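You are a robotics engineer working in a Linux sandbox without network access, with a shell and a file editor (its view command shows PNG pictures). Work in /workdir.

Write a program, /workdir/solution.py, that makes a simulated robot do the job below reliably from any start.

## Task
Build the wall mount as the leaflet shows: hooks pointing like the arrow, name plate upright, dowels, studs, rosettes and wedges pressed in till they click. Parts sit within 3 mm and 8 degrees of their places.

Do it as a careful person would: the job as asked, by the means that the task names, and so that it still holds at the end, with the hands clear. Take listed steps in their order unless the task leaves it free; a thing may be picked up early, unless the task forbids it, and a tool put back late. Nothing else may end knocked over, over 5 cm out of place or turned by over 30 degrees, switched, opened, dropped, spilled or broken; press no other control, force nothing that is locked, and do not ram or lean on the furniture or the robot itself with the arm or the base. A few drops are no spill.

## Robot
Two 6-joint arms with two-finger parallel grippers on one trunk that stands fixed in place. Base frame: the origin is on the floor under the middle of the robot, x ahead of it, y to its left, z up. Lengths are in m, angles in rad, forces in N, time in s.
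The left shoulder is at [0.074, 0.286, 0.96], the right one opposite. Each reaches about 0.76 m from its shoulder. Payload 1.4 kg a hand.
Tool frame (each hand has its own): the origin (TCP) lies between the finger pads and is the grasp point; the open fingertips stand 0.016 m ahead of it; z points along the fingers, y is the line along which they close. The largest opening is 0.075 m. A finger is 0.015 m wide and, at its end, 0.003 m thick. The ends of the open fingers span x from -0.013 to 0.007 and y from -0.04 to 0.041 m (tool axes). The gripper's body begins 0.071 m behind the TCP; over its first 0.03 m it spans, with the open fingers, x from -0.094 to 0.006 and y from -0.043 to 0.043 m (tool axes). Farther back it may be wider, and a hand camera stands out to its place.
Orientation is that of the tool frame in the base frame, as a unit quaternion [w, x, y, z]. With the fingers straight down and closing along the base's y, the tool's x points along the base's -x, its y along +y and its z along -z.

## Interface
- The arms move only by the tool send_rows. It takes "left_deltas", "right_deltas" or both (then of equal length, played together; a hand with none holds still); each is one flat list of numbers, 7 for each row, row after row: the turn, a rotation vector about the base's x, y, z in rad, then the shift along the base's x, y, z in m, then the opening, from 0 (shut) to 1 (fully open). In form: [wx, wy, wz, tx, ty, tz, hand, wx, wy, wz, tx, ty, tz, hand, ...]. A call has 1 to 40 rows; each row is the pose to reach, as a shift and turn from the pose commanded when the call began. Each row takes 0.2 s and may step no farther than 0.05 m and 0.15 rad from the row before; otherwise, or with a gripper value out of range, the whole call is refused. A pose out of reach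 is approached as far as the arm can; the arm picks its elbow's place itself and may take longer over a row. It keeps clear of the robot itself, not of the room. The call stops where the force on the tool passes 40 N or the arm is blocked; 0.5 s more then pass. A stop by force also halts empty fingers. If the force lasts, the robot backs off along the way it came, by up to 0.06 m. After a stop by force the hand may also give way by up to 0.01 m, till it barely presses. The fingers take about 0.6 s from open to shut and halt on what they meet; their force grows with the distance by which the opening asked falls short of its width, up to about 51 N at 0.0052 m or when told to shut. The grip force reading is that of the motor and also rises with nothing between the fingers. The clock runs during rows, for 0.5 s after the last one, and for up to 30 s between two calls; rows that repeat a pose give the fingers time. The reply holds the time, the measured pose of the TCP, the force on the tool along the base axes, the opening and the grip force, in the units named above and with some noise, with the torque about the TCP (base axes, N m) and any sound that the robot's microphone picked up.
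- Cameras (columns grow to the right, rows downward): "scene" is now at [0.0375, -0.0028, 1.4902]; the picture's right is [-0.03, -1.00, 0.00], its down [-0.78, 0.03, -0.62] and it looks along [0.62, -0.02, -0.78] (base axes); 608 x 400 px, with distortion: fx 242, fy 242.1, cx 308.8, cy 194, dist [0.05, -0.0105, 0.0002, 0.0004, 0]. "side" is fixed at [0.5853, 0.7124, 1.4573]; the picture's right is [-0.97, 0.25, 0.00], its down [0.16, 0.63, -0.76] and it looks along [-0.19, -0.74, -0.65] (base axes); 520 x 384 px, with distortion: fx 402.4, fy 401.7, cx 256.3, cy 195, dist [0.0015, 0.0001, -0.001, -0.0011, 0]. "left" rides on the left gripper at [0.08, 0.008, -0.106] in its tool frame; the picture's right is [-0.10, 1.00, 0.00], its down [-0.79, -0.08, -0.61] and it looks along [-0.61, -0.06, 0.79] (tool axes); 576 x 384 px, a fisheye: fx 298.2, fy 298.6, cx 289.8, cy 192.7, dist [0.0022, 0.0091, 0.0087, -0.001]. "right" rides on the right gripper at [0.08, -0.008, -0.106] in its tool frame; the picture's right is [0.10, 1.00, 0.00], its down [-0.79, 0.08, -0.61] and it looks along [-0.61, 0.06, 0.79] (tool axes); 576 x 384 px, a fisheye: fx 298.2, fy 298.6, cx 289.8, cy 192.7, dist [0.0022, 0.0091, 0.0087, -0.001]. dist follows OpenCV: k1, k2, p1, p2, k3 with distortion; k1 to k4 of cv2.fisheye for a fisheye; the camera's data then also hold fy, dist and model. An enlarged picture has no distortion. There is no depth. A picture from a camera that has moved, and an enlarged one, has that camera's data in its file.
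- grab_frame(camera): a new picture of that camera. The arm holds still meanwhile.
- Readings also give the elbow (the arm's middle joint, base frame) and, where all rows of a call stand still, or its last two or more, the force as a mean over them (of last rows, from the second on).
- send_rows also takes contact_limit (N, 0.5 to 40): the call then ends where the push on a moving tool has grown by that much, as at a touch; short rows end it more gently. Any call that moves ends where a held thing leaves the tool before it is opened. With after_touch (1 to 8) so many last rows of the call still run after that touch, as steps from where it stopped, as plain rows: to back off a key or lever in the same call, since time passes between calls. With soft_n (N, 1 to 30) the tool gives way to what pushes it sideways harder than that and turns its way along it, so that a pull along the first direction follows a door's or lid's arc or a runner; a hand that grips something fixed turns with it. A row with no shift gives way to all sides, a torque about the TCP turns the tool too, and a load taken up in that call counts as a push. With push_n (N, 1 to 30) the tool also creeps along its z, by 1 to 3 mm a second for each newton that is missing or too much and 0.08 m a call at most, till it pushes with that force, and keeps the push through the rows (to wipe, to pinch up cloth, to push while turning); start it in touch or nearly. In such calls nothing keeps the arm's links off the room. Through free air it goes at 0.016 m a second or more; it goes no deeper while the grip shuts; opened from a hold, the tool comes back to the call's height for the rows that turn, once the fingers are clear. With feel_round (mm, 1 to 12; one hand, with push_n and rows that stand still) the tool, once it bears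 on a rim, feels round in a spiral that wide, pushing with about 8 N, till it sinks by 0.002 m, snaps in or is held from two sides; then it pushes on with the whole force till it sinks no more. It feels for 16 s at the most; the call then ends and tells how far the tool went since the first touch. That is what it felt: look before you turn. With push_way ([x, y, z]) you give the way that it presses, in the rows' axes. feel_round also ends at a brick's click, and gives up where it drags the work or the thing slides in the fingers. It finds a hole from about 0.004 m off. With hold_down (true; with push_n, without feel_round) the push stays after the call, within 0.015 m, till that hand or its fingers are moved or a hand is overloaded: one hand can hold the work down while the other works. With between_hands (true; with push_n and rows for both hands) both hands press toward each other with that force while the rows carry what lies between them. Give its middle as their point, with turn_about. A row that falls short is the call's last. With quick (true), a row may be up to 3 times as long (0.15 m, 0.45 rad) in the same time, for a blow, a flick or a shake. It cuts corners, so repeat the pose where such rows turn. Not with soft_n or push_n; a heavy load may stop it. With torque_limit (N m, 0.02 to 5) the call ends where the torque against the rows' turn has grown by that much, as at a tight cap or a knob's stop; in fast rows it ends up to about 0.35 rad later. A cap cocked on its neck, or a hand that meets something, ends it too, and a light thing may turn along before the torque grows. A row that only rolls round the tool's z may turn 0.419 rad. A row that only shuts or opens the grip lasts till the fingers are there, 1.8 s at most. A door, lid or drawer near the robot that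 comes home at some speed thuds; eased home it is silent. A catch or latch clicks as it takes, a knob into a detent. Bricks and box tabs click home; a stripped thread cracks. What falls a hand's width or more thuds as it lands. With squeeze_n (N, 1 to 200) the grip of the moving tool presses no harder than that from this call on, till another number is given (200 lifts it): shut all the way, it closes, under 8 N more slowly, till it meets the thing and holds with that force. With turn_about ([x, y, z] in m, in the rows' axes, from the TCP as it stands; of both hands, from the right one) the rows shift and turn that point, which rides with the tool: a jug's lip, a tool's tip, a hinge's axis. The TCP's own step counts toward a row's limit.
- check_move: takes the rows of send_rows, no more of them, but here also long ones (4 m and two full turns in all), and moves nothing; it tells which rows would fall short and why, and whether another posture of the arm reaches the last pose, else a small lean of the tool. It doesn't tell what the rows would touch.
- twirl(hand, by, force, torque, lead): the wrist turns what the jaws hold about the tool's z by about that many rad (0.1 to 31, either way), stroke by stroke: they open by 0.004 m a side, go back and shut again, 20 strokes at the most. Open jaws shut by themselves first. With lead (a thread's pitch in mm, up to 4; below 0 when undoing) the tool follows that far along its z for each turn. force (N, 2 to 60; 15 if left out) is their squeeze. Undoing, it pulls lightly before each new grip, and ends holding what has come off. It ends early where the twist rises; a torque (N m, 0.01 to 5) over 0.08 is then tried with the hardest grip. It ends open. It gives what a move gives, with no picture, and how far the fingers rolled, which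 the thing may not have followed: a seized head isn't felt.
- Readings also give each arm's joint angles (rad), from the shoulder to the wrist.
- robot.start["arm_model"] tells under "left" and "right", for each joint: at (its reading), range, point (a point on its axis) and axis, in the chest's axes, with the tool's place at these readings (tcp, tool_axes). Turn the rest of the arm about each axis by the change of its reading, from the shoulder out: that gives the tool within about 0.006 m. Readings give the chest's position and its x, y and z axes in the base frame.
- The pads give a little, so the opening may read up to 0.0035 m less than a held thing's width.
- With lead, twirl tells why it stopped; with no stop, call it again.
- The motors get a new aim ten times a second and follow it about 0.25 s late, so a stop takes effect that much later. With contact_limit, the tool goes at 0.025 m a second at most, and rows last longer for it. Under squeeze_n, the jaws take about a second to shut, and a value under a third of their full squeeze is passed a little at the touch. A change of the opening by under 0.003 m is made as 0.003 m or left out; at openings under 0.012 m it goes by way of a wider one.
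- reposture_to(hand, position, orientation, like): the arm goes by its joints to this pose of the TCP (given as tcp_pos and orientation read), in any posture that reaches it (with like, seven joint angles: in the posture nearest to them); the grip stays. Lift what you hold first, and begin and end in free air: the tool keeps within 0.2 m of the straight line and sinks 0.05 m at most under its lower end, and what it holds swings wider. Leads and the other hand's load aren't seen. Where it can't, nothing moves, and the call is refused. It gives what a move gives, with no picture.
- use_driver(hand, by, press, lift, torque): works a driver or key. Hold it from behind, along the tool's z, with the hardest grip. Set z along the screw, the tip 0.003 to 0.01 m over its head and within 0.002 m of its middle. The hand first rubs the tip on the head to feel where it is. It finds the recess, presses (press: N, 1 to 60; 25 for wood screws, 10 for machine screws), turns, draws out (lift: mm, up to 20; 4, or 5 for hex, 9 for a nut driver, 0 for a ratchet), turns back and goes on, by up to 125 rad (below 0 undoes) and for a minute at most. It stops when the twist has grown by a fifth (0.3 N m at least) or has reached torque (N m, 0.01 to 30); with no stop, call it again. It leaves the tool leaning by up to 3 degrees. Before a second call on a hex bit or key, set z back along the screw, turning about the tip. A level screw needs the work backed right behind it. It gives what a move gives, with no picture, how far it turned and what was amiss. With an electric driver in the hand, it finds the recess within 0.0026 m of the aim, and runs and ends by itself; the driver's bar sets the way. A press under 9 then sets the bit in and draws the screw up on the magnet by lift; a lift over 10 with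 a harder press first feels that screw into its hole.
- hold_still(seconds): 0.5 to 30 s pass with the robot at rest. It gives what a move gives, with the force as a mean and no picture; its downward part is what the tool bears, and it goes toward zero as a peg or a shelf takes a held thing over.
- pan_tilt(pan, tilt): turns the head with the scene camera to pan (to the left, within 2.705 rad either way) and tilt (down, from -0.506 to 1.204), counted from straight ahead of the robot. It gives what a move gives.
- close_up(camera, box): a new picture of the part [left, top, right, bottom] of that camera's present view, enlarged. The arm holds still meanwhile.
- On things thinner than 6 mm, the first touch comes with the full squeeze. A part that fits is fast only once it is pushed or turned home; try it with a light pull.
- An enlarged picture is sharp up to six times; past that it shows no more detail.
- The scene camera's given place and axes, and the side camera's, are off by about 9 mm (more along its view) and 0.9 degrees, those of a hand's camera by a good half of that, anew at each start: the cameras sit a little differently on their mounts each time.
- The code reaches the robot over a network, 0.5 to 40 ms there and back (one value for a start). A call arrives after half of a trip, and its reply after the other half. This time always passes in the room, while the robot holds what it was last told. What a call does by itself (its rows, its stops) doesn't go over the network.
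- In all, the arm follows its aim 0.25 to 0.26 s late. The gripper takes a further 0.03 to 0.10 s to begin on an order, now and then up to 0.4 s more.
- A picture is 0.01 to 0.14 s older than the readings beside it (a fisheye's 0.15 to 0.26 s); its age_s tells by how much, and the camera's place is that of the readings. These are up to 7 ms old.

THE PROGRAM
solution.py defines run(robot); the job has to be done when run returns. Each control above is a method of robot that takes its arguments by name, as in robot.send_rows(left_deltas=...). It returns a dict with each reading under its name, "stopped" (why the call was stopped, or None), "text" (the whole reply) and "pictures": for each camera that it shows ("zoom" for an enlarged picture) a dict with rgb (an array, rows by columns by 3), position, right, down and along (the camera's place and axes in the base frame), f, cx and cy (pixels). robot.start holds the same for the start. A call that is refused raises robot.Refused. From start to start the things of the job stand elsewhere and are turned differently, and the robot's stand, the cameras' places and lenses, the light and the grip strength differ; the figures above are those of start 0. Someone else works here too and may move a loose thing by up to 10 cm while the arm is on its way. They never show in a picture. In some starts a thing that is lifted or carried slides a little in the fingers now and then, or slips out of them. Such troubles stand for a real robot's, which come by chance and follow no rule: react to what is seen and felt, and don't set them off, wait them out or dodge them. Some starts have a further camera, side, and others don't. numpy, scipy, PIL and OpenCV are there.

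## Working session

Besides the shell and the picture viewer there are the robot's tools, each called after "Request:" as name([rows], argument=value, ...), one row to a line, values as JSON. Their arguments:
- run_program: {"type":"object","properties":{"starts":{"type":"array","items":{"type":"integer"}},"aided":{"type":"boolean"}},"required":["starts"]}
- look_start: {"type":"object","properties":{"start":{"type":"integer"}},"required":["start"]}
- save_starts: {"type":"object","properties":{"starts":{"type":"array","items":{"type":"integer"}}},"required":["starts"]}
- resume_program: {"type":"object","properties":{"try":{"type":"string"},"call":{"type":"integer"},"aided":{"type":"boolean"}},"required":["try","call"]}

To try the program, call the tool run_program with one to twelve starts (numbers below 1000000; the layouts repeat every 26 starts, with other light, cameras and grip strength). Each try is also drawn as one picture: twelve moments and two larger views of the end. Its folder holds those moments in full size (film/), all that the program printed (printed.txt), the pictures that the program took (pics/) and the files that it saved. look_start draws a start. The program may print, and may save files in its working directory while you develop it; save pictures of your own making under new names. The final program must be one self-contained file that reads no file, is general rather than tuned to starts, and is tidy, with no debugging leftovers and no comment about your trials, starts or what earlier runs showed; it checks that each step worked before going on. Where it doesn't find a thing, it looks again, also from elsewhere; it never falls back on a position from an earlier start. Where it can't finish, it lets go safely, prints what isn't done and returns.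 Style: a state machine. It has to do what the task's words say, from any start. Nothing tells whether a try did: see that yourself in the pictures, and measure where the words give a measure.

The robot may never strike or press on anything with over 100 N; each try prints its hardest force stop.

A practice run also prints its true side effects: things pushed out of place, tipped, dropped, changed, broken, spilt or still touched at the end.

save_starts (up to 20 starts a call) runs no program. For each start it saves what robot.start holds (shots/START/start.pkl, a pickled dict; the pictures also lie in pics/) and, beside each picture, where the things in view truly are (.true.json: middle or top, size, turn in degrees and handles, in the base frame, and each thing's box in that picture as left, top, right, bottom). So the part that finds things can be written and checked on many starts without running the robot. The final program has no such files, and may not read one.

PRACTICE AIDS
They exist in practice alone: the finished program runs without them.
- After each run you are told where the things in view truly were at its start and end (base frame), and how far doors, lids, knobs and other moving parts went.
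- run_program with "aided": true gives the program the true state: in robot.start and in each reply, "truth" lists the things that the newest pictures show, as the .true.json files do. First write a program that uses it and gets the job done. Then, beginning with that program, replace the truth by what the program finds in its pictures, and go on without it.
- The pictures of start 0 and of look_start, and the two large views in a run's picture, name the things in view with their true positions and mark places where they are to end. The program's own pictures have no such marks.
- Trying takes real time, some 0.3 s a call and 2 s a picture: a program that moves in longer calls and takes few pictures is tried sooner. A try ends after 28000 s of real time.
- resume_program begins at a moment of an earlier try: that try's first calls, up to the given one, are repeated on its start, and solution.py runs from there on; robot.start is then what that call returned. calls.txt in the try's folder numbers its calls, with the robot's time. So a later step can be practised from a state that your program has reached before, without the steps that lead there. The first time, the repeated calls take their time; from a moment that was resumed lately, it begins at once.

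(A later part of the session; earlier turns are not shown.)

```bash
cd /workdir && grep -nE "SAY|^found|^refit|^plan|^shove|^confirm" runs/035_start48/log.txt | sed -n 1,110p | cut -c1-190; cat exp/mkbench.py; cat exp/rb.py; cat exp/all.sh; cat lib.py
```

```text
37:found batten 1.121 [ -20.1 -244.8    7.3] [-0.   -0.01  1.  ] 0.016
38:found batten 1.186 [-20.1 245.    7.3] [-0.  0.  1.] -0.054
39:found hook 1.191 [-76.7 345.2  35. ] [ 0. -0.  1.] -172.586
40:found hook 0.947 [115.6 383.   35. ] [-0.  0.  1.] 73.692
41:found hook 1.243 [-172.   368.3   35. ] [-0.  0.  1.] -132.081
42:found hook 0.679 [-21.6 350.3  35. ] [ 0. -0.  1.] 171.742
43:found plate 1.26 [-182.8  -30.9    4.6] [-0.  0.  1.] -15.891
44:found wedge 1.377 [  65.1 -378.2   18. ] [ 0.01 -0.    1.  ] 0.686
45:found wedge 1.451 [  -4.9 -378.2   18. ] [0.01 0.   1.  ] 0.178
46:found wedge 1.531 [ -74.9 -378.2   18. ] [ 0.01 -0.    1.  ] 0.498
47:found wedge 1.583 [-145.  -378.2   18. ] [ 0.01 -0.    1.  ] 0.436
48:found rosette 1.451 [-185.2 -318.1   13.1] [-0.  0.  1.] -0.299
49:found rosette 1.11 [-114.  -156.2   13.9] [ 0.99  0.15 -0.  ] -171.228
50:found stud 1.147 [-124.8  -88.    15. ] [-0. -0.  1.] 0.001
51:found stud 0.927 [-136.8  260.1   15. ] [-0.  0.  1.] 0.002
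52:found dowel 0.984 [-195. -264.   17.] [-0. -0.  1.] 0.03
53:found dowel 0.916 [-133.  -236.2   17. ] [-0.  0.  1.] 0.002
54:found dowel 0.833 [-169.2 -356.    17. ] [-0.  0.  1.] 0.021
55:found dowel 0.831 [-58.  170.8  21.5] [0.92 0.39 0.03] 24.558
121:plan right 1.467 width 12.0 ('+30/-75', 7.0, array([-195., -264.,    0.])) ('+30/15', 7.0, array([ 79., -75.,   6.])) grip [-4.634 -0.    33.026]
128:refit dowel [-0.1 -0.1 -0.1 | 0.5 0.2 -0.0] 0.758 at [-195.2 -264.2   -0.1]
134:refit dowel [0.5 -0.2 -0.1 | -0.5 -0.1 0.0] 0.851 at [-194.7 -264.4   -0.2]
192:plan left 1.674 width 12.0 ('+40/-60', 7.0, array([-133. , -236.2,    0. ])) ('+40/-60', 7.0, array([79., 75.,  6.])) grip [-5.354  0.    34.825]
199:refit dowel [0.3 -0.3 -0.2 | 0.1 0.0 -0.0] 0.729 at [-132.7 -236.5   -0.2]
205:refit dowel [-0.4 0.6 0.7 | 1.2 0.5 -0.0] 0.658 at [-133.1 -235.9    0.5]
273:plan right 1.023 width 12.0 ('-5/-105', 7.0, array([-169.2, -356. ,    0. ])) ('-5/-75', 7.0, array([-79., -75.,   6.])) grip [ 1.955  0.    33.871]
280:refit dowel [0.3 0.1 -0.2 | 0.5 -0.0 0.0] 0.799 at [-168.9 -355.9   -0.2]
286:refit dowel [-0.0 -0.1 -0.1 | 0.0 0.0 0.0] 0.849 at [-168.9 -356.    -0.3]
356:plan left 6.668 width 34.0 ('+5/-67', 2.5, array([-73.7, 164.2,  21. ])) ('+5/30', 4.5, array([-91.5, 455.3,  -5. ])) grip [-12.235   3.58   17.   ]
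363:refit dowel [0.3 3.2 -0.0 | 0.0 -0.0 0.9] 0.39 at [-73.4 167.4  20.9]
364:SAY The dowel is not where it was taken to be.
365:confirm hook [-76.732 345.2    35.028] None False
366:confirm stud [-136.833  260.09    15.001] None False
367:confirm hook [-21.577 350.276  35.023] None False
368:confirm hook [-171.956  368.253   35.044] None False
369:confirm hook [115.628 383.033  35.022] None False
370:confirm plate [-182.83   -30.895    4.574] None False
371:confirm stud [-124.828  -88.017   15.003] None False
372:confirm rosette [-114.028 -156.203   13.938] None False
373:confirm batten [ -20.107 -244.818    7.308] None False
374:confirm rosette [-185.177 -318.119   13.055] None False
375:confirm wedge [ -74.908 -378.184   18.   ] None False
376:confirm wedge [-144.992 -378.176   18.   ] None False
377:confirm wedge [  -4.864 -378.206   18.   ] None False
378:confirm wedge [  65.113 -378.177   18.   ] None False
380:found dowel 0.55 [-88.3 140.2  34.3] [ 0.03 -0.73  0.68] -86.902
383:plan left 1.389 width 12.0 ('-12/-87', 7.0, array([-88.9, 152.6,  22.7])) ('+35/-105', 7.0, array([-79.,  75.,   6.])) grip [-3.605  0.    35.021]
390:refit dowel [0.3 -2.0 0.2 | -0.5 0.6 1.1] 0.338 at [-88.6 150.6  22.9]
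391:SAY The dowel is not where it was taken to be.
392:confirm stud [-136.833  260.09    15.001] None False
393:confirm batten [-20.061 244.994   7.29 ] None False
394:confirm hook [-76.732 345.2    35.028] None False
395:confirm hook [-21.577 350.276  35.023] None False
396:confirm hook [-171.956  368.253   35.044] None False
397:confirm plate [-182.83   -30.895    4.574] None False
398:confirm hook [115.628 383.033  35.022] None False
399:confirm stud [-124.828  -88.017   15.003] None False
400:confirm rosette [-114.028 -156.203   13.938] None False
401:confirm batten [ -20.107 -244.818    7.308] None False
402:confirm rosette [-185.177 -318.119   13.055] None False
403:confirm wedge [ -74.908 -378.184   18.   ] None False
404:confirm wedge [-144.992 -378.176   18.   ] None False
405:confirm wedge [  -4.864 -378.206   18.   ] None False
406:confirm wedge [  65.113 -378.177   18.   ] None False
418:found dowel 0.575 [-60.9 170.9  25.1] [0.3  0.17 0.94] 24.953
428:refit dowel [1.4 1.4 -1.2 | -11.6 -9.8 -6.6] 0.238 at [-64.7 169.4   8. ]
429:SAY The dowel is not where it was taken to be.
430:confirm plate [-182.83   -30.895    4.574] None False
431:confirm stud [-124.828  -88.017   15.003] None False
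432:confirm hook [-76.732 345.2    35.028] None False
433:confirm hook [-21.577 350.276  35.023] None False
434:confirm hook [-171.956  368.253   35.044] None False
435:confirm rosette [-114.028 -156.203   13.938] None False
436:confirm hook [115.628 383.033  35.022] None False
437:confirm batten [ -20.107 -244.818    7.308] None False
438:confirm rosette [-185.177 -318.119   13.055] None False
439:confirm wedge [ -74.908 -378.184   18.   ] None False
440:confirm wedge [-144.992 -378.176   18.   ] None False
441:confirm wedge [  -4.864 -378.206   18.   ] None False
442:confirm wedge [  65.113 -378.177   18.   ] None False
454:found dowel 0.553 [-105.9  -22.2   13.4] [ 0.02  1.   -0.03] -94.067
464:refit dowel [5.4 2.9 0.4 | -1.1 0.0 0.6] 0.451 at [-100.9  -36.2   14.3]
467:SAY No hand can take the dowel as it lies.
468:shove left +11/-89 [-101.361  -46.273   28.934] [ 0. 19.  0.] 0 from [-100.719  -19.266   13.494]
498:confirm dowel [-100.719   -4.266   13.494] 0.338 False
508:refit dowel [0.2 -0.5 0.0 | -0.1 0.0 0.0] 0.475 at [-100.7  -21.7   14.3]
511:SAY No hand can take the dowel as it lies.
512:shove right +16/136 [-101.567   -1.96    36.616] [-32.336  13.394   0.   ] 6 from [-100.545   -4.74    13.51 ]
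545:confirm dowel [-129.185    7.123   13.51 ] -0.92 False
547:found dowel 0.619 [-57.5 171.1  25.5] [-0.  0.  1.] 0.041
557:refit dowel [-2.7 7.0 -0.4 | -4.1 0.1 0.0] 0.177 at [-60.3 178.    8.1]
558:SAY The dowel is not where it was taken to be.
559:confirm stud [-136.833  260.09    15.001] None False
560:confirm hook [-171.956  368.253   35.044] None False
561:confirm hook [-76.732 345.2    35.028] None False
562:confirm hook [-21.577 350.276  35.023] None False
563:confirm plate [-182.83   -30.895    4.574] None False
564:confirm hook [115.628 383.033  35.022] None False
565:confirm stud [-124.828  -88.017   15.003] None False
566:confirm rosette [-114.028 -156.203   13.938] None False
567:confirm batten [ -20.107 -244.818    7.308] None False
568:confirm rosette [-185.177 -318.119   13.055] None False
569:confirm wedge [-144.992 -378.176   18.   ] None False
570:confirm wedge [ -74.908 -378.184   18.   ] None False
571:confirm wedge [  -4.864 -378.206   18.   ] None False
572:confirm wedge [  65.113 -378.177   18.   ] None False
584:found dowel 0.628 [-61.9 169.2  28.8] [0.63 0.27 0.72] 24.934
594:refit dowel [10.9 5.3 -1.3 | -2.8 -5.6 4.3] 0.42 at [-61.8 169.8  15.1]
597:plan left 1.402 width 12.0 ('-0/33', 7.0, array([-61.8, 169.8,  15.1])) ('+40/-90', 7.0, array([-79.,  75.,   6.])) grip [-5.354  0.    34.825]
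604:refit dowel [1.9 1.4 -1.1 | -3.3 3.2 -10.0] 0.366 at [-59.9 171.2  14.1]
# collects the recorded refits with the part's state before each -> v/refits.pkl
from lib import *
import re
class Box:
    def __init__(s,p): s.p=p
    def __getitem__(s,k): return s.p[k]
def states(run):
    class Loader(pickle.Unpickler):
        def persistent_load(self,p): return Box(p)
    out=[]
    with open(f'runs/{run}/states.pkl','rb') as f:
        while True:
            try: d=Loader(f).load()
            except EOFError: return out
            out.append(d)
rows=[]
for run in sorted(r.split('/')[-1] for p in sys.argv[1:] for r in glob.glob(f'runs/{p}_*')):
    if not os.path.exists(f"runs/{run}/fits.pkl"): continue
    S=states(run);info={};c=0
    for l in open(f'runs/{run}/log.txt'):
        if l.startswith('  #'): c=int(l.split()[0][1:])
        if l.startswith('refit '): info[c]=float(re.sub(r'[\[\]|]',' ',l).split()[8])
    prev=None
    for d in fits(run,'refit'):
        s=[s for s in S if s['call']<d.call][-1];p=s['part']
        second=prev is not None and prev['at']==s['call']
        r=dict(run=run,call=d.call,shot=d.shot,pose=d.pose,others=d.others,name=d.name,T=d.T,support=info[d.call],state=s['state'],at=s['call'],
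               start=prev['T'] if second else p[3],place=p[4],seen=second or p[6],second=second,
               taken=[q[4] for q in s['parts'] if q[4] is not None],doubts=[(q[2],q[3]) for q in s.get('doubts',[])])
        rows.append(r);prev=r
pickle.dump(rows,open('v/refits.pkl','wb'));print(len(rows),sum(r['support']<.6 for r in rows))
from lib import *
import lib
lib.log=lambda *a:None
ROWS=[SimpleNamespace(**r) for r in pickle.load(open('v/refits.pkl','rb'))]
def prep(d):
    opened(d);d.kind=next(k for k in KINDS if k.name==d.name);d.view.faint=0.07 if d.shape.size<=0.1 else .15
    d.part=Part(d.kind,d.start);d.part.seen_closely=d.seen;d.part.place=None if d.place is None else PLACES[d.place]
    taken=[PLACES[k] for k in d.taken]
    d.open=next(filter(None,([p for p in st if p not in taken] for st in STAGES)),[])
    return d
def tile(d,T,text,S=260):
    k=S/max(d.view.size);im=cv2.resize((255*(d.view.rgb/255.)**.75).astype('u1'),None,fx=k,fy=k,interpolation=cv2.INTER_AREA)
    for u in d.view.project(outline(d.view,d.shape,T,d.hid).points): cv2.circle(im,(int((u[0]+.5)*k*16-8),int((u[1]+.5)*k*16-8)),14,(0,255,0),-1,cv2.LINE_AA,4)
    cv2.putText(im,text,(3,13),0,.45,(0,0,0),3);cv2.putText(im,text,(3,13),0,.45,(255,255,0),1);return im
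if __name__=='__main__':
    print(Counter((d.name,int(d.support*10)) for d in ROWS if d.support<.6).most_common())
    print(Counter(d.run for d in ROWS if d.support<.53))
cd /workdir; (./py exp/det.py 0 1 2 3 4 5 6 7 8 9 > /tmp/a.txt & ./py exp/det.py 10 11 12 13 14 15 16 17 18 19 > /tmp/b.txt; wait); cat /tmp/a.txt /tmp/b.txt | cut -c1-330
import glob as _g
for _f in sorted(_g.glob('/workdir/src/*.py')): exec(compile(open(_f).read(),_f,'exec'))
import pickle,json,glob,time,sys
np.set_printoptions(precision=4,suppress=True,linewidth=200)
def loadpic(f):
    p=json.load(open(f[:-4]+'.json')); p={k:(np.array(v) if isinstance(v,list) else v) for k,v in p.items()}
    p['rgb']=cv2.imread(f)[:,:,::-1].copy(); return p
def overlay(view,items,scale=2,others=(),gamma=0.8):
    im=cv2.resize((255*(view.rgb/255.)**gamma).astype('u1'),None,fx=scale,fy=scale,interpolation=cv2.INTER_CUBIC)
    for k,(s,T) in enumerate(items):
        o=outline(view,s,T,[x for j,x in enumerate(items) if j!=k]+list(others))
        for u in view.project(o.points):
            cv2.circle(im,(int((u[0]+.5)*scale*16-8),int((u[1]+.5)*scale*16-8)),12,(255,0,0) if k==0 else (0,255,0),-1,cv2.LINE_AA,4)
    return im
def show(ims,out='v/a.png',cols=2):
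    h=max(i.shape[0] for i in ims);w=max(i.shape[1] for i in ims);M=np.zeros((h*((len(ims)+cols-1)//cols),w*cols,3),'u1')
    for k,i in enumerate(ims): M[(k//cols)*h:(k//cols)*h+i.shape[0],(k%cols)*w:(k%cols)*w+i.shape[1]]=i if i.ndim==3 else i[...,None]
    cv2.imwrite('/workdir/'+out,M[:,:,::-1])
def kept(run):
    L=pickle.load(open(f'/workdir/runs/{run}/keep.pkl','rb'))
    for k in L:
        v=View.__new__(View);v.__dict__.update(k['state']);v.blurs={};k['view']=v
    return L
def asview(d):
    v=View.__new__(View);v.__dict__.update(d);v.blurs={};v.faint=.15;return v
def mosaics():
    return {s:{**d,'m':asview(d['m']),'wide':asview(d['wide'])} for s,d in pickle.load(open('/workdir/v/mos.pkl','rb')).items()}
def shape_named(n):
    return gripper_shape(n) if isinstance(n,int) else TRAY if n=='tray' else LEAFLET if n=='leaflet' else next(k for k in KINDS if k.name==n).shape
def fits(run,tag=None,kind=None):
    L=[]
    with open(f'/workdir/runs/{run}/fits.pkl','rb') as f:
        while True:
            try: d=pickle.load(f)
            except EOFError: break
            if tag in (None,d['tag']) and kind in (None,d['items'][0][0]): L.append(SimpleNamespace(run=run,name=d['items'][0][0],T=d['items'][0][1],**d))
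    return L
def opened(d):
    f=[picfiles(d.run)[d.shot]]
    d.view=View(loadpic(f[0]));d.view.pose=d.pose;d.shape=shape_named(d.name);d.hid=[(shape_named(n),T) for n,T in d.others];d.tool=d.others[0][1];d.file=f[0]
    return d
@functools.lru_cache(None)
def picfiles(run):
    calls=[int(l.split()[0][1:]) for l in open(f'/workdir/runs/{run}/log.txt') if l.startswith('  #') and l.split()[1] in ('grab_frame','close_up')]
    fs=sorted((f for f in glob.glob(f'/workdir/runs/{run}/pics/*.png') if '/000_' not in f),key=lambda f:int(f.split('/')[-1].split('_')[0]))
    assert len(fs)==len(calls),(len(fs),len(calls))
    return dict(zip(calls,fs))

def job_at(run,state,nth=-1):
    """The job as it was on the nth entry into a state."""
    calls=[];c=0
    for l in open(f'/workdir/runs/{run}/log.txt'):
        if l.startswith('  #'): c=int(l.split()[0][1:])
        if l.startswith('== '+state): calls.append(c)
    job=Job(SimpleNamespace(start={}));load_state(job,f'/workdir/runs/{run}',calls[nth],state);return job
```

```bash
cd /workdir && cat src/05_dev.py; cat exp/det.py; ls runs/035_start48 | head -40; ls runs/035_start48/*.png | head -30
```

```text
import pickle, time, os  # dev
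np.set_printoptions(precision=3, suppress=True, linewidth=220)  # dev
LOG = [None]  # dev
def log(*a):  # dev
    if LOG[0] is None: LOG[0] = open("log.txt", "w", buffering=1) if "runs" in os.getcwd() else __import__("sys").stdout  # dev
    __import__('builtins').print(*[round(float(v), 3) if isinstance(v, (float, np.floating)) else v for v in a], file=LOG[0])  # dev
def short(d): return "[%s | %s]" % (" ".join("%.1f" % v for v in d[:3] * 1000), " ".join("%.1f" % v for v in d[3:] / DEG))  # dev
CALLS = [0]; TRUTH = [None]; FAULTS = np.random.default_rng(); DROP = [False]  # dev
FAKE = [os.path.exists("/workdir/fake.txt") and "runs" in os.getcwd() and os.getcwd().split("start")[-1] in open("/workdir/fake.txt").read().split()]  # dev
def inject(rig, arm, poses):  # dev
    """Practice only: lets the part fall somewhere along a carry, as a slip would."""  # dev
    wanted, DROP[0] = DROP[0], False  # dev
    if not wanted or not os.path.exists("/workdir/inject.txt") or FAULTS.random() > eval(open("/workdir/inject.txt").read())[wanted]: return False  # dev
    k = min(int(FAULTS.uniform(0.3, 0.95) * len(poses)), len(poses) - 3, 37); log("INJECT at row", k, "of", len(poses))  # dev
    steps = difference(np.array(poses[:k + 2]), arm.commanded)  # dev
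    rig.call("send_rows", **{arm.hand + "_deltas": np.c_[steps[:, 3:], steps[:, :3], np.r_[np.zeros(k), [min(1, arm.gap / FULL_GAP + .15)] * 2]].ravel().tolist()})  # dev
    arm.commanded = arm.read; rig.set_gap(arm, 0); BEFORE["dropped"] = True; return True  # dev
def trace(control, arguments, rig):  # dev
    CALLS[0] += 1; r = rig.reply  # dev
    if r.get("truth") and arguments.get("camera") == "scene" and control == "grab_frame": TRUTH[0] = r["truth"]  # dev
    if control in ("grab_frame", "close_up"): return log("  #%d" % CALLS[0], control, arguments["camera"])  # dev
    extra = [l for l in r["text"].split("\n") if not l.startswith(("left", "right", "chest", "head", "clock", "truth", "stops so far"))]  # dev
    for a in rig.arms:  # dev
        rows = arguments.get(a.hand + "_deltas")  # dev
        if rows: log("  #%d t%.0f" % (CALLS[0], r["clock"]), a.hand, len(rows) // 7, {k: (np.round(v, 2).tolist()) for k, v in arguments.items() if "deltas" not in k} or "", "at", (a.pose_at(a.q)[:3, 3] * 1000).round(1), "F", r[a.hand + "_wrist_force"], "gap %.1f/%.0f" % (a.gap * 1000, r[a.hand + "_grip_force"]), *[e[:150] for e in extra[:2]])  # dev
STARTED = time.time()  # dev
SAID = []  # dev
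def print(*a, **k):  # dev
    if "runs" not in os.getcwd(): return __import__("builtins").print(*a, **k)  # dev
    log("SAY", *a); SAID.append(a)  # dev
    if str(a[0]).startswith(("Done", "Not done")): __import__("builtins").print(*a, "said", len(SAID) - 1, "calls", CALLS[0], "%.0f s" % (time.time() - STARTED))  # dev
BEFORE = {}  # dev
def give_up(job, kind):  # dev
    limit = float(open("/workdir/limit.txt").read()) if os.path.exists("/workdir/limit.txt") else 99  # dev
    if job.setbacks - BEFORE.setdefault(kind, job.setbacks) < limit: return False  # dev
    log("GIVE UP", kind.name); STAGES[:] = [s for s in STAGES if s[0].kind is not kind and kind not in [g.kind for g in s[0].guides]]; return True  # dev
def try_shove(job):  # dev
    part = job.transfer.part  # dev
    if not os.path.exists("/workdir/shove.txt") or not BEFORE.pop("dropped", None) or not part.seen_closely and FAULTS.random() > float(open("/workdir/shove.txt").read()): return False  # dev
    job.part = part; return True  # dev
def lean(T): return "%+.0f/%.0f" % (np.arccos(-T[2, 2]) / DEG * np.sign(-T[2, 0] + 1e-9), np.arctan2(-T[0, 1], T[1, 1]) / DEG)  # dev
def snap(tag, view, items, scale=None, others=()):  # dev
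    if "runs" not in os.getcwd(): return  # dev
    os.makedirs("dbg", exist_ok=True)  # dev
    scale = scale or (2 if view.fisheye else 1)  # dev
    im = cv2.resize(view.rgb, None, fx=scale, fy=scale, interpolation=cv2.INTER_CUBIC)  # dev
    for s, T in items:  # dev
        for u in view.project(outline(view, s, T, others).points):  # dev
            cv2.circle(im, (int((u[0] + .5) * scale * 16 - 8), int((u[1] + .5) * scale * 16 - 8)), 16, (0, 255, 0), -1, cv2.LINE_AA, 4)  # dev
    cv2.imwrite("dbg/%04d_%s.jpg" % (CALLS[0], tag), im[:, :, ::-1], [cv2.IMWRITE_JPEG_QUALITY, 85])  # dev
    if tag != "stock":  # dev
        names = {id(k.shape): k.name for k in KINDS} | {id(TRAY): "tray", id(LEAFLET): "leaflet"}  # dev
        named = lambda L: [(names.get(id(s)) or round(float(np.abs(s.corners[:, 1]).min() * 2000)), T) for s, T in L]  # dev
        with open("fits.pkl", "ab") as f: pickle.dump(dict(call=CALLS[0], tag=tag, shot=view.shot, pose=view.pose, items=named(items), others=named(others)), f)  # dev
class Keeper(pickle.Pickler):  # dev
    def persistent_id(self, o):  # dev
        if isinstance(o, Kind): return ("kind", KINDS.index(o))  # dev
        if isinstance(o, Place): return ("place", PLACES.index(o))  # dev
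        if isinstance(o, Arm): return ("arm", HANDS.index(o.hand))  # dev
        if isinstance(o, Part): return ("part", id(o), KINDS.index(o.kind), o.pose, o.place and PLACES.index(o.place), o.home, o.seen_closely, o.doubtful)  # dev
def checkpoint(job, state):  # dev
    if "runs" not in os.getcwd() or job.bench is None: return  # dev
    b = job.bench; tr = job.transfer and tuple(job.transfer._replace(source=tuple(job.transfer.source), target=tuple(job.transfer.target)))  # dev
    d = dict(state=state.name, call=CALLS[0], parts=b.parts, failures=b.failures, doubts=b.doubts, truth=TRUTH[0], leaflet=b.leaflet[0][1], head=job.rig.head.pose, shot=job.rig.head.picture, clicked=job.rig.clicked,  # dev
             arms=[{k: v for k, v in a.__dict__.items() if k != "linkage"} for a in job.rig.arms], arm=job.arm, part=job.part, transfer=tr, target=job.target and tuple(job.target), held=job.held, tries=dict(job.tries), setbacks=job.setbacks)  # dev
    with open("states.pkl", "ab") as f: Keeper(f).dump(d)  # dev
def load_state(job, folder, call, state=None):  # dev
    made = {}  # dev
    class Loader(pickle.Unpickler):  # dev
        def persistent_load(self, p):  # dev
            if p[0] == "part":  # dev
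                part = made.setdefault(p[1], Part(KINDS[p[2]], p[3])); part.pose, part.place, part.home, part.seen_closely = p[3], None if p[4] is None else PLACES[p[4]], p[5], p[6]; part.doubtful = len(p) > 7 and p[7]  # dev
                return part  # dev
            return {"kind": KINDS, "place": PLACES, "arm": job.rig.arms}[p[0]][p[1]]  # dev
    with open(folder + "/states.pkl", "rb") as f:  # dev
        while True:  # dev
            made.clear(); d = Loader(f).load()  # dev
            if d["call"] == call and state in (None, d["state"]): break  # dev
    for a, k in zip(job.rig.arms, d["arms"]):  # dev
        a.__dict__.update(k)  # dev
        if len(a.errors) != 21 and a.sightings: a.errors = Arm.USUAL.copy(); q = a.q; a.q, T = a.sightings.pop(); a.learn(a.base @ T); a.sightings.pop(); a.learn(a.base @ T); a.q = q  # dev
    job.rig.head = View({**d["shot"], "rgb": np.zeros((400, 608, 3), np.uint8)}); job.rig.head.pose = d["head"]; job.rig.clicked = d["clicked"]  # dev
    job.bench = Bench(job.rig.arms, d["leaflet"]); job.bench.parts, job.bench.failures, job.bench.doubts, TRUTH[0] = d["parts"], d["failures"], d.get("doubts", []), d.get("truth")  # dev
    t = d["transfer"]; job.transfer = t and Transfer(*t[:4], Station(*t[4]), Station(*t[5]), *t[6:])  # dev
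    job.arm, job.part, job.target, job.held, job.tries, job.setbacks = d["arm"], d["part"], d["target"] and Station(*d["target"]), d["held"], Counter(d.get("tries", {})), d.get("setbacks", 0)  # dev
    CALLS[0] = call  # dev
    return State[d["state"]]  # dev
def resumed(job, state):  # dev
    if not os.path.exists("/workdir/resume.txt"): return state  # dev
    folder, call, *name = open("/workdir/resume.txt").read().split(); os.remove("/workdir/resume.txt")  # dev
    return load_state(job, "/workdir/runs/" + folder, int(call), *name)  # dev
def inspect(job):  # dev
    if job.held is not None or job.bench is None or os.path.exists("/workdir/noinspect.txt"): return  # dev
    for arm in job.rig.arms:  # dev
        view = job.look_from(arm, (-0.02, 0.06, 0.15), 0, 10)  # dev
        for part in job.bench.parts:  # dev
            if part.place and part.middle[1] * arm.side > -0.01 and job.shows(view, part):  # dev
                s, T = fit_at_rest(part, job.rig.look_closely(arm, view, part), job.hiding(view, part), [view]); log("   final", part.kind.name, short(difference(T, part.place.pose)), s)  # dev
from lib import *
import os
M=mosaics();ims=[];out={}
if not os.environ.get('V'): log.__globals__['LOG'][0]=open('/dev/null','w')
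for s in map(int,sys.argv[1:]) if sys.argv[1:] else M:
    v=M[s]['m'];t0=time.time();Lf=find_leaflet(M[s]['wide']);f=Finder(v,[],[(LEAFLET,Lf)]);t1=time.time()
    for k in (BATTEN,HOOK,PLATE,WEDGE,ROSETTE,STUD,DOWEL): f.find(k,k.count,.45)
    msg=[]
    for n,c,yaw,tilt,t in M[s]['truth']:
        P=[p for p in f.parts if p.kind.name==n];p=min(P,key=lambda p:np.linalg.norm(p.middle-c),default=None)
        if p is None: msg.append(f'{n} none');continue
        e=(p.middle-c)*1000;tl=np.arccos(np.clip(p.pose[2,2],-1,1))/DEG;et=min(abs(tl-tilt),abs(180-tl-tilt) if n=='dowel' else 99)
        if n in('plate','hook') and tilt<45 and abs(wrapped(yaw_of(p.pose)-(yaw+90)*DEG))>4*DEG: msg.append(f'{n} yaw {wrapped(yaw_of(p.pose)-(yaw+90)*DEG)/DEG:.0f}')
        if np.linalg.norm(e)>2.5 or et>4: msg.append(f'{n} e={e.round(0)} tilt {tl:.0f}/{tilt} m{p.merit:.2f}')
    if os.environ.get('X'):
        n=len(f.parts)
        for k in KINDS: f.find(k,1,.3);msg+=['X %s %.2f'%(p.kind.name,p.merit) for p in f.parts[n:]];f.parts=f.parts[:n]
    print(s,len(f.parts),'%.1f+%.1fs'%(t1-t0,time.time()-t1),' '.join('%s%.2f'%(k.name[0],min([p.merit for p in f.parts if p.kind is k],default=0)) for k in KINDS),msg,flush=True)
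    out[s]=[(p.kind.name,p.pose) for p in f.parts]
    im=overlay(v,[(p.kind.shape,p.pose) for p in f.parts]+[(LEAFLET,Lf)],1,[(TRAY,np.eye(4))]);cv2.imwrite(f'/tmp/det{s}.png',im[:,:,::-1])
    pickle.dump(out[s],open(f'/workdir/v/det{s}.pkl','wb'))
calls.txt
dbg
film
film.png
fits.pkl
log.txt
pics
printed.txt
solution.py
states.pkl
runs/035_start48/film.png
```

```bash
cd /workdir && cat src/60_rig.py; cat src/42_parts.py
```

```text
# ---------------------------------------------------------------- the robot's controls

class Trouble(Exception):
    """A step did not go as planned; the message tells what was seen or felt."""


class Rig:
    """Moves the arms and takes pictures, in the work frame."""

    def __init__(self, robot):
        self.robot = robot
        self.arms = [Arm(hand) for hand in HANDS]
        self.reply = robot.start
        self.head = None
        self.clicked, self.pops = False, []
        for arm in self.arms:
            if "left_tcp_pos" not in robot.start: continue  # dev
            arm.take_readings(robot.start)
            arm.commanded = arm.read

    def call(self, control, **arguments):
        self.reply = getattr(self.robot, control)(**arguments)
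        for arm in self.arms:
            if arm.hand + "_tcp_pos" in self.reply:
                arm.take_readings(self.reply)
        sounds = " ".join(line for line in self.reply["text"].splitlines() if line.startswith("heard"))
        for sound in re.findall("snap|click|pop", sounds):
            self.clicked = sound != "pop"
            if not self.clicked:
                self.pops.append(min((arm.tool[:3, 3] for arm in self.arms), key=lambda spot: spot[2]))
        trace(control, arguments, self)  # dev
        return self.reply

    def send(self, arm, poses, opening=None, **options):
        """Runs through commanded poses of the base frame, one a row. Returns why it stopped, or None."""
        arm.opening = arm.opening if opening is None else opening
        if inject(self, arm, poses): return "the held thing left the tool"  # dev
        for first in range(0, len(poses), 40):
            batch = np.array(poses[first:first + 40])
            steps = difference(batch, arm.commanded)
            rows = np.c_[steps[:, 3:], steps[:, :3], np.full(len(steps), arm.opening)]
            stopped = self.call("send_rows", **{arm.hand + "_deltas": rows.ravel().tolist()}, **options)["stopped"]
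            if not stopped and apart(batch[-1], arm.read)[0] > 0.012:
                stopped = "it fell short"
            arm.commanded = arm.read if stopped else batch[-1]
            log("     lag", short(difference(batch[-1], arm.read)))  # dev
            if stopped:
                return stopped
        return None

    def follow(self, arm, path, stride=0.04, rest=0, wait=0, **options):
        """Runs through a list of joint readings, in rows of about that length, with still rows before and after."""
        poses, last = [arm.commanded] * wait, arm.linkage.joints(arm.commanded)
        for q in np.clip(path, LOWEST + 0.005, HIGHEST - 0.005):
            fine = arm.linkage.chain(np.linspace(last, q, 9))[2]
            far, turn = apart(fine[1:], fine[:-1])
            count = int(np.ceil(8 * max(far.max() / stride, turn.max() / min(stride * 5, 0.14), 1e-3)))
            poses += list(arm.linkage.chain(np.linspace(last, q, count + 1)[1:])[2])
            last = q
        return self.send(arm, poses + poses[-1:] * rest, **options)

    def glide(self, arm, *poses, stride=0.01, rest=2, **options):
        """Moves the tool through these poses in straight lines. Returns why it stopped, or None."""
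        path = [q for A, B in zip((arm.aim, *poses), poses) for q in arm.straight(A, B, stride)]
        return self.follow(arm, path, rest=rest, **options)

    def creep(self, arm, goal, back=None, **options):
        """Eases the tool in to a goal, after backing off from it by that shift. The joints then lag much alike each time.

        Their friction may be taken for a touch, so a stop counts only if it comes again.
        """
        goal = nudged(goal, arm.lag)
        starts = [arm.aim] if back is None else [shifted(goal, back)] * 2
        far = apart(starts[0], goal)[0]
        steps = [between(goal, starts[0], left / far) for left in np.array([8, 5.5, 3.5, 2, 1, 0.4]) * MM if left < far]
        return (self.glide(arm, *starts[1:], *starts[1:], *steps, goal, **options)
                and self.glide(arm, goal, stride=2 * MM, **options))

    def bear(self, arm, goal, force, stroke=np.zeros(3)):
        """Takes the tool to a goal, presses straight down there with that force through a stroke, and eases off again."""
        goal = nudged(goal, arm.lag)
        path, along = arm.straight(arm.aim, goal, 2 * MM), arm.straight(goal, shifted(goal, stroke), 3 * MM)
        rising, falling = ((0.2, 0.4, 0.6, 0.75, 0.9, 1), (1, 0.6, 0.2, 0)) if force > 8 else ((0.5, 1), (0,))
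        path += [arm.bearing(path[-1], force * share) for share in rising] + [arm.bearing(q, force) for q in along]
        path += [arm.bearing(along[-1], force * share) for share in falling]
        self.follow(arm, path, rest=2, contact_limit=min(force + 14, 36))

    def travel(self, arm, goal, relief, gap=None, load=None, room=0.015, leaving=()):
        """Moves the tool through the leaving poses, then over the relief to the goal; load lists what it holds.

        The fingers go to the gap once they are above everything.
        """
        cloud = np.vstack([hand_points(arm.gap), *([] if gap is None else [hand_points(gap)]), *([] if load is None else [load])])
        arm.commanded = between(arm.commanded, arm.read, 0.3 if apart(arm.commanded, arm.read)[0] < 4 * MM else 1)
        relief = relief.grown(8)
        poses = [arm.aim, *leaving]
        for height in np.arange(0.03, 0.32, 0.01):
            ends = arm.raised(poses[-1], height), arm.raised(goal, height)
            tools = arm.pose_at(np.linspace(*arm.joints_for(np.array(ends)), 50))
            if min(relief.clearance(points).min() for points in (apply(tools, cloud), wrist_points(tools))) > room:
                break
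        up = [q for A, B in zip(poses, poses[1:]) for q in arm.straight(A, B, 0.01)]
        up += arm.straight(poses[-1], ends[0], 0.02) + [arm.joints_for(ends[0])]
        arm.offset = arm.lag = np.zeros(6)
        onward = [arm.joints_for(ends[1])] * 2 + arm.straight(ends[1], goal, 0.02)
        if gap is None:
            stopped = self.follow(arm, up + onward, rest=2)
        else:
            stopped = self.follow(arm, up) if ends[0][2, 3] > poses[0][2, 3] else None
            stopped = stopped or self.follow(arm, onward, rest=2, wait=3, opening=min(gap / FULL_GAP, 1.0))
        if stopped or apart(arm.tool, goal)[0] > 0.015:
            raise Trouble(f"the {arm.hand} hand did not get through: {stopped or 'the goal is out of its reach'}")
        if gap is not None and arm.gap > gap + 4 * MM:
            raise Trouble(f"the {arm.hand} hand's fingers do not shut")

    def park(self, arm, relief_of):
        if np.abs(arm.q - arm.parked).max() > 0.05:
            self.travel(arm, arm.pose_at(arm.parked), relief_of(), room=0.03)

    def set_gap(self, arm, gap, **options):
        self.send(arm, [arm.commanded] * 2, opening=min(gap / FULL_GAP, 1.0), **options)

    def picture(self, camera, box=None):
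        if box is None:
            return View(self.call("grab_frame", camera=camera)["pictures"][camera])
        return View(self.call("close_up", camera=camera, box=[int(v) for v in box])["pictures"]["zoom"])

    def close_up(self, camera, wide, points, least):
        """An enlarged picture of these points of a wide one, no smaller than so many of its pixels."""
        pixels = wide.project(points)
        low, high = pixels.min(0), pixels.max(0)
        half = np.minimum(np.maximum((high - low) / 2, least / 2), wide.size / 2)
        middle = np.clip((low + high) / 2, half, wide.size - half)
        view = self.picture(camera, np.r_[middle - half, middle + half])
        view.pose = wide.pose
        return view

    def look_closely(self, arm, wide, part):
        """A close-up of a part from where the hand's camera took this wide picture; that one itself for a long part."""
        shape = part.kind.shape
        if shape.size > 0.1:
            return wide
        view = self.close_up(arm.hand, wide, apply(part.pose, shape.middle + (shape.corners - shape.middle) * 1.5), 64)
        view.faint = 0.07
        return view

    def find_tray(self):
        """Sets the work frame by the head camera. Returns whether the tray was found."""
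        wide = self.picture("scene")
        wide.pose = inverse(flat_pose(0.52, 0, 0.751)) @ wide.told
        likeness, seen = tray_likeness(wide), wide.pose
        tries = [flat_pose(x, y, 0, yaw) @ seen for x in np.arange(-0.2, 0.2, 0.02)
                 for y in np.arange(-0.24, 0.25, 0.02) for yaw in np.arange(-3, 4) * 5 * DEG]
        wide.pose = max(tries, key=likeness)
        likeness, seen = tray_likeness(wide), wide.pose
        step, _ = search(lambda x: likeness(nudged(seen, x, np.zeros(3))), np.repeat([0.012, 0.02], 3))
        wide.pose = nudged(seen, step, np.zeros(3))
        locate_camera([wide], TRAY, reaches=(4, 2))
        views = [self.close_up("scene", wide, box_corners(MAT[:2], y, [0]), 60) for y in ((-0.42, 0), (0, 0.42))]
        _, weights = locate_camera(views, TRAY, reaches=(8, 4, 2))
        base = views[0].pose @ inverse(views[0].told)
        wide.pose = base @ wide.told
        self.head = wide
        origin = inverse(base)[:3, 3]
        for arm in self.arms:
            arm.base = inverse(flat_pose(*origin, -yaw_of(base)))
        log("tray", origin, yaw_of(base) / DEG, weights.mean())  # dev
        return weights.mean() > 0.4

    def find_fingers(self, arm):
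        """Measures how the hand's camera sits, if the fingers show well enough."""
        views, gaps = [self.picture(arm.hand)], [arm.gap]
        for gap in (0.055, 0.03):
            self.set_gap(arm, gap)
            views.append(self.picture(arm.hand, (190, 125, 390, 258)))
            gaps.append(arm.gap)
        self.set_gap(arm, FULL_GAP)
        for view in views:
            view.pose = inverse(arm.read) @ view.told
        arm.mount, support = find_mount(views, gaps)
        log("mount", arm.hand, difference(arm.mount, inverse(arm.read) @ views[0].told) * 1000, support)  # dev
        arm.mount_known = support > 0.45

    def overview(self):
        """A view straight down on the table, joined from enlarged pictures of the head camera; None without the tray."""
        boxes = [box_corners((-0.24, 0.2), (y - 0.165, y + 0.165), [0]) for y in (-0.39, -0.13, 0.13, 0.39)]
        views = [self.close_up("scene", self.head, box, 60) for box in boxes]
        wide = self.picture("scene")
        if not self.follow_tray(views):
            return None
        for view in [wide] + views:
            view.pose = self.head.pose
        return mosaic([wide] + views, (-0.26, 0.3), (-0.62, 0.62))

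    def follow_tray(self, views):
        """Lets the work frame go along with the tray if it has slid. Returns whether these views show the tray."""
        T, weights = fit_pose(views, TRAY, np.eye(4), likely_moves(5 * MM, 1e-6, 1e-6, 1 * DEG), (), (8 * MM, 4 * MM, 2 * MM))
        far, turn = apart(T, np.eye(4))
        log("tray at", short(difference(T, np.eye(4))), weights.mean())  # dev
        if far + 0.3 * turn > 1.5 * MM and weights.mean() > 0.4:
            self.head.pose = inverse(T) @ self.head.pose
            for arm in self.arms:
                arm.base = inverse(T) @ arm.base
        return weights.mean() > 0.3

    def look(self, arm, things=(), held=(), pressing=False):
        """A picture of the hand's camera, placed by the tray in it, or by the readings where the tray doesn't show.

        Things and held list (shape, pose) pairs that may hide the tray, the latter in the tool frame.
        """
        view = self.picture(arm.hand)
        expected = arm.tool @ arm.mount
        carried = [(gripper_shape(round(arm.gap / MM)), np.eye(4)), *held]
        known, tray = arm.calibrated, TRAY if expected[2, 3] > 0.045 else TRAY_FROM_THE_SIDE
        best, sharp = Guess(0.45, expected), False
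        for rough in (False, True) if known else (True,):
            view.pose = expected
            if rough:
                likeness = tray_likeness(view, [(s, arm.tool @ T) for s, T in carried])
                spread = np.repeat([0.004, 0.015] if known else [0.012, 0.05], 3)
                view.pose = nudged(expected, search(lambda x: likeness(nudged(expected, x)), spread)[0])
            others = [*things, *((s, view.pose @ inverse(arm.mount) @ T) for s, T in carried)]
            information, weights = locate_camera([view], tray, others, (8, 4, 2.5), *((0.0014, 0.006) if known else ()))
            support, off = weights.mean(), apart(view.pose @ inverse(arm.mount), arm.tool)[0]
            log("look", arm.hand, rough, len(weights), support, short(difference(view.pose @ inverse(arm.mount), arm.tool)))  # dev
            if len(weights) <= 80:
                break
            if support > best.score and (not known or off < (0.025 if support > 0.7 else 0.012)):
                best = Guess(support, view.pose)
                sharp = np.trace(np.linalg.inv(information + np.eye(6))[:3, :3]) < (0.7 * MM) ** 2
                if support > 0.66 or off < 3 * MM:
                    break
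        view.pose = best.pose
        if best.pose is not expected and not pressing:
            seen = view.pose @ inverse(arm.mount)
            if sharp:
                arm.learn(seen)
            arm.offset = difference(seen, arm.pose_at(arm.q))
        return view
# ---------------------------------------------------------------- the parts
# A part's origin is the middle of its foot; its axes are the work frame's once it is fitted.

def turned_shape(*profiles, rounded=False):
    shape = Shape(1.2 * MM)
    for profile in profiles:
        shape.add_turned(np.array(profile) * MM, rounded)
    return shape


def hook_shape():
    bends = ((19.2, 47.8, 7.2, 180, 90), (23, 60, 5, -90, 0), (21.2, 63.2, 6.8, 0, 90), (-5.2, 63.2, 6.8, 90, 180))
    profile = [(-12, 0), (12, 0)] + [(x + radius * np.cos(angle), z + radius * np.sin(angle))
                                     for x, z, radius, *ends in bends for angle in np.linspace(*ends, 4) * DEG]
    shape = Shape(3 * MM, rounding=1 * MM)
    shape.add_prism(np.array(profile) * MM, -9.53 * MM, 9.53 * MM, pose(R=rotation(EX * np.pi / 2)),
                    pieces=[(0, 1, 2, 17), (2, 3, 16, 17), (3, 4, 15, 16), range(4, 16)])
    return shape


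def wedge_shape():
    shape = Shape(2 * MM)
    foot, waist, top = (np.c_[rectangle(0, 0, thick, wide), np.full(4, z)] * MM
                        for thick, wide, z in ((4.6, 16, 0), (7.2, 18.08, 11), (7.4, 18.08, 36)))
    for low, high in ((foot, waist), (waist, top)):
        sides = unit(np.cross(np.roll(low, -1, 0) - low, high - low))
        for i in range(4):
            shape.add_edge(low[i], high[i], sides[i - 1], sides[i])
            if low is foot:
                shape.add_edge(low[i - 1], low[i], -EZ, sides[i - 1])
            else:
                shape.add_edge(high[i - 1], high[i], EZ, sides[i - 1])
    shape.solids.append(Solid(np.vstack([foot, waist, top])))
    return shape


def batten_shape():
    shape = Shape(3 * MM)
    shape.add_prism(rectangle(0, 0, 0.1856, 0.04), 0, 14 * MM)
    for side in (-1, 1):
        shape.add_hole(side * 0.079, 0, 14 * MM, 13.6 * MM)
        shape.add_slot(rectangle(side * 0.041, 0, 32.6 * MM, 20.4 * MM), 14 * MM)
    return shape


def plate_shape():
    shape = Shape(2 * MM)
    shape.add_prism(rectangle(0, 0, 31.9 * MM, 85.9 * MM), 0, 9 * MM)
    shape.add_rim(rectangle(0, 0, 24 * MM, 44.2 * MM), 9.4 * MM, bright=-1)
    for side in (-1, 1):
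        shape.add_hole(0, side * 31.1 * MM, 9 * MM, 7.85 * MM)
    return shape


def resting(shape, roll, pitch):
    """The pose of a shape that is rolled and pitched by so many degrees and rests at the origin."""
    R = rotation(EX * roll * DEG) @ rotation(EY * pitch * DEG)
    return pose(-np.r_[(R @ shape.middle)[:2], (shape.corners @ R[2]).min()], R)


# A way to rest: the pose, and the turn about the vertical after which it looks the same (0 if round).
Rest = namedtuple("Rest", "pose period")


class Kind:
    """A kind of part, with the ways in which it rests on a level ground or leans on something, and its seats in the holders.

    Rests and leans are given as roll, pitch and period in degrees.
    """

    def __init__(self, name, count, colour, shape, rests, leans, seats=()):
        self.name, self.count, self.colour, self.shape, self.seats = name, count, colour, shape, seats
        self.rests, self.leans = ([Rest(resting(shape, roll, pitch), period * DEG) for roll, pitch, period in ways]
                                  for ways in (rests, [(*lean, 360) for lean in leans]))


DOWEL = Kind("dowel", 4, "pale",
             turned_shape([(4.8, 0), (5.6, 0.55), (6, 1.5), (6, 32.5), (5.6, 33.45), (4.8, 34)], rounded=True),
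             [(0, 0, 0), (0, 90, 180)], [(0, 25), (0, 48), (0, 70)], [flat_pose(x, y, 0) for x, y in DOWEL_RACK])
BATTEN = Kind("batten", 2, "walnut", batten_shape(), [(0, 0, 180), (90, 0, 180), (25, 0, 360)], [(0, 8), (15, 8), (-15, 8)])
PLATE = Kind("plate", 1, "slate", plate_shape(),
             [(0, 0, 180), (0, 90, 360), (0, 25, 360), (90, 0, 360), (-90, 0, 360)], [(12, 0), (0, 48)])
STUD = Kind("stud", 2, "brass", turned_shape([(2, 0), (3, 1.25), (3, 19)], [(7, 19), (7, 27), (4, 30)]),
            [(0, 0, 0), (0, 180, 0), (0, 80, 360)], [(0, 30), (0, 55), (0, 110), (0, 135)],
            [flat_pose(x, y, 2 * MM) for x, y in STUD_HOLDERS])
PEG_PROFILE = [(4.8, 0), (6, 1.5), (6, 11)]
PEG = turned_shape(PEG_PROFILE, rounded=True)
ROSETTE = Kind("rosette", 2, "walnut",
               turned_shape(PEG_PROFILE, [(13.93, 11), (13.93, 20.1), (10.9, 23.9), (6, 25.6), (0, 26.1)], rounded=True),
               [(0, 0, 0), (0, 180, 0), (0, 90, 360), (0, 50, 360)], [(0, 25), (0, 125), (0, 155)],
               [flat_pose(x, y, 2 * MM) for x, y in ROSETTE_HOLDERS])
HOOK = Kind("hook", 4, "pale", hook_shape(),
            [(0, 0, 360), (90, 0, 360), (-90, 0, 360), (0, -90, 360), (0, 180, 360), (0, 75, 360)],
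            [(70, 0), (-70, 0), (110, 0), (-110, 0), (0, -70), (0, -110), (25, -90), (-25, -90), (65, -90), (-65, -90)])
WEDGE = Kind("wedge", 4, "red", wedge_shape(), [(0, 0, 180), (0, 90, 360), (90, 0, 360), (0, 180, 180)],
             [(0, 40), (0, 65), (0, 115), (0, 140), (35, 90), (65, 0), (115, 0)],
             [flat_pose(x, y, 0) for x, y in WEDGE_RACK])
KINDS = (DOWEL, BATTEN, PLATE, STUD, ROSETTE, HOOK, WEDGE)


class Part:
    """One of the parts, where it was last seen; the place in the wall mount that it has, and whether it is home.

    A doubtful part is to be looked at from near before the work goes on.
    """

    def __init__(self, kind, T, merit=0.0):
        self.kind, self.pose, self.merit = kind, T, merit
        self.place, self.home, self.seen_closely, self.doubtful = None, False, False, False

    @property
    def middle(self):
        return apply(self.pose, self.kind.shape.middle)

    @property
    def skin(self):
        return apply(self.pose, self.kind.shape.skin)


def shapes_of(parts):
    return [(part.kind.shape, part.pose) for part in parts]
```

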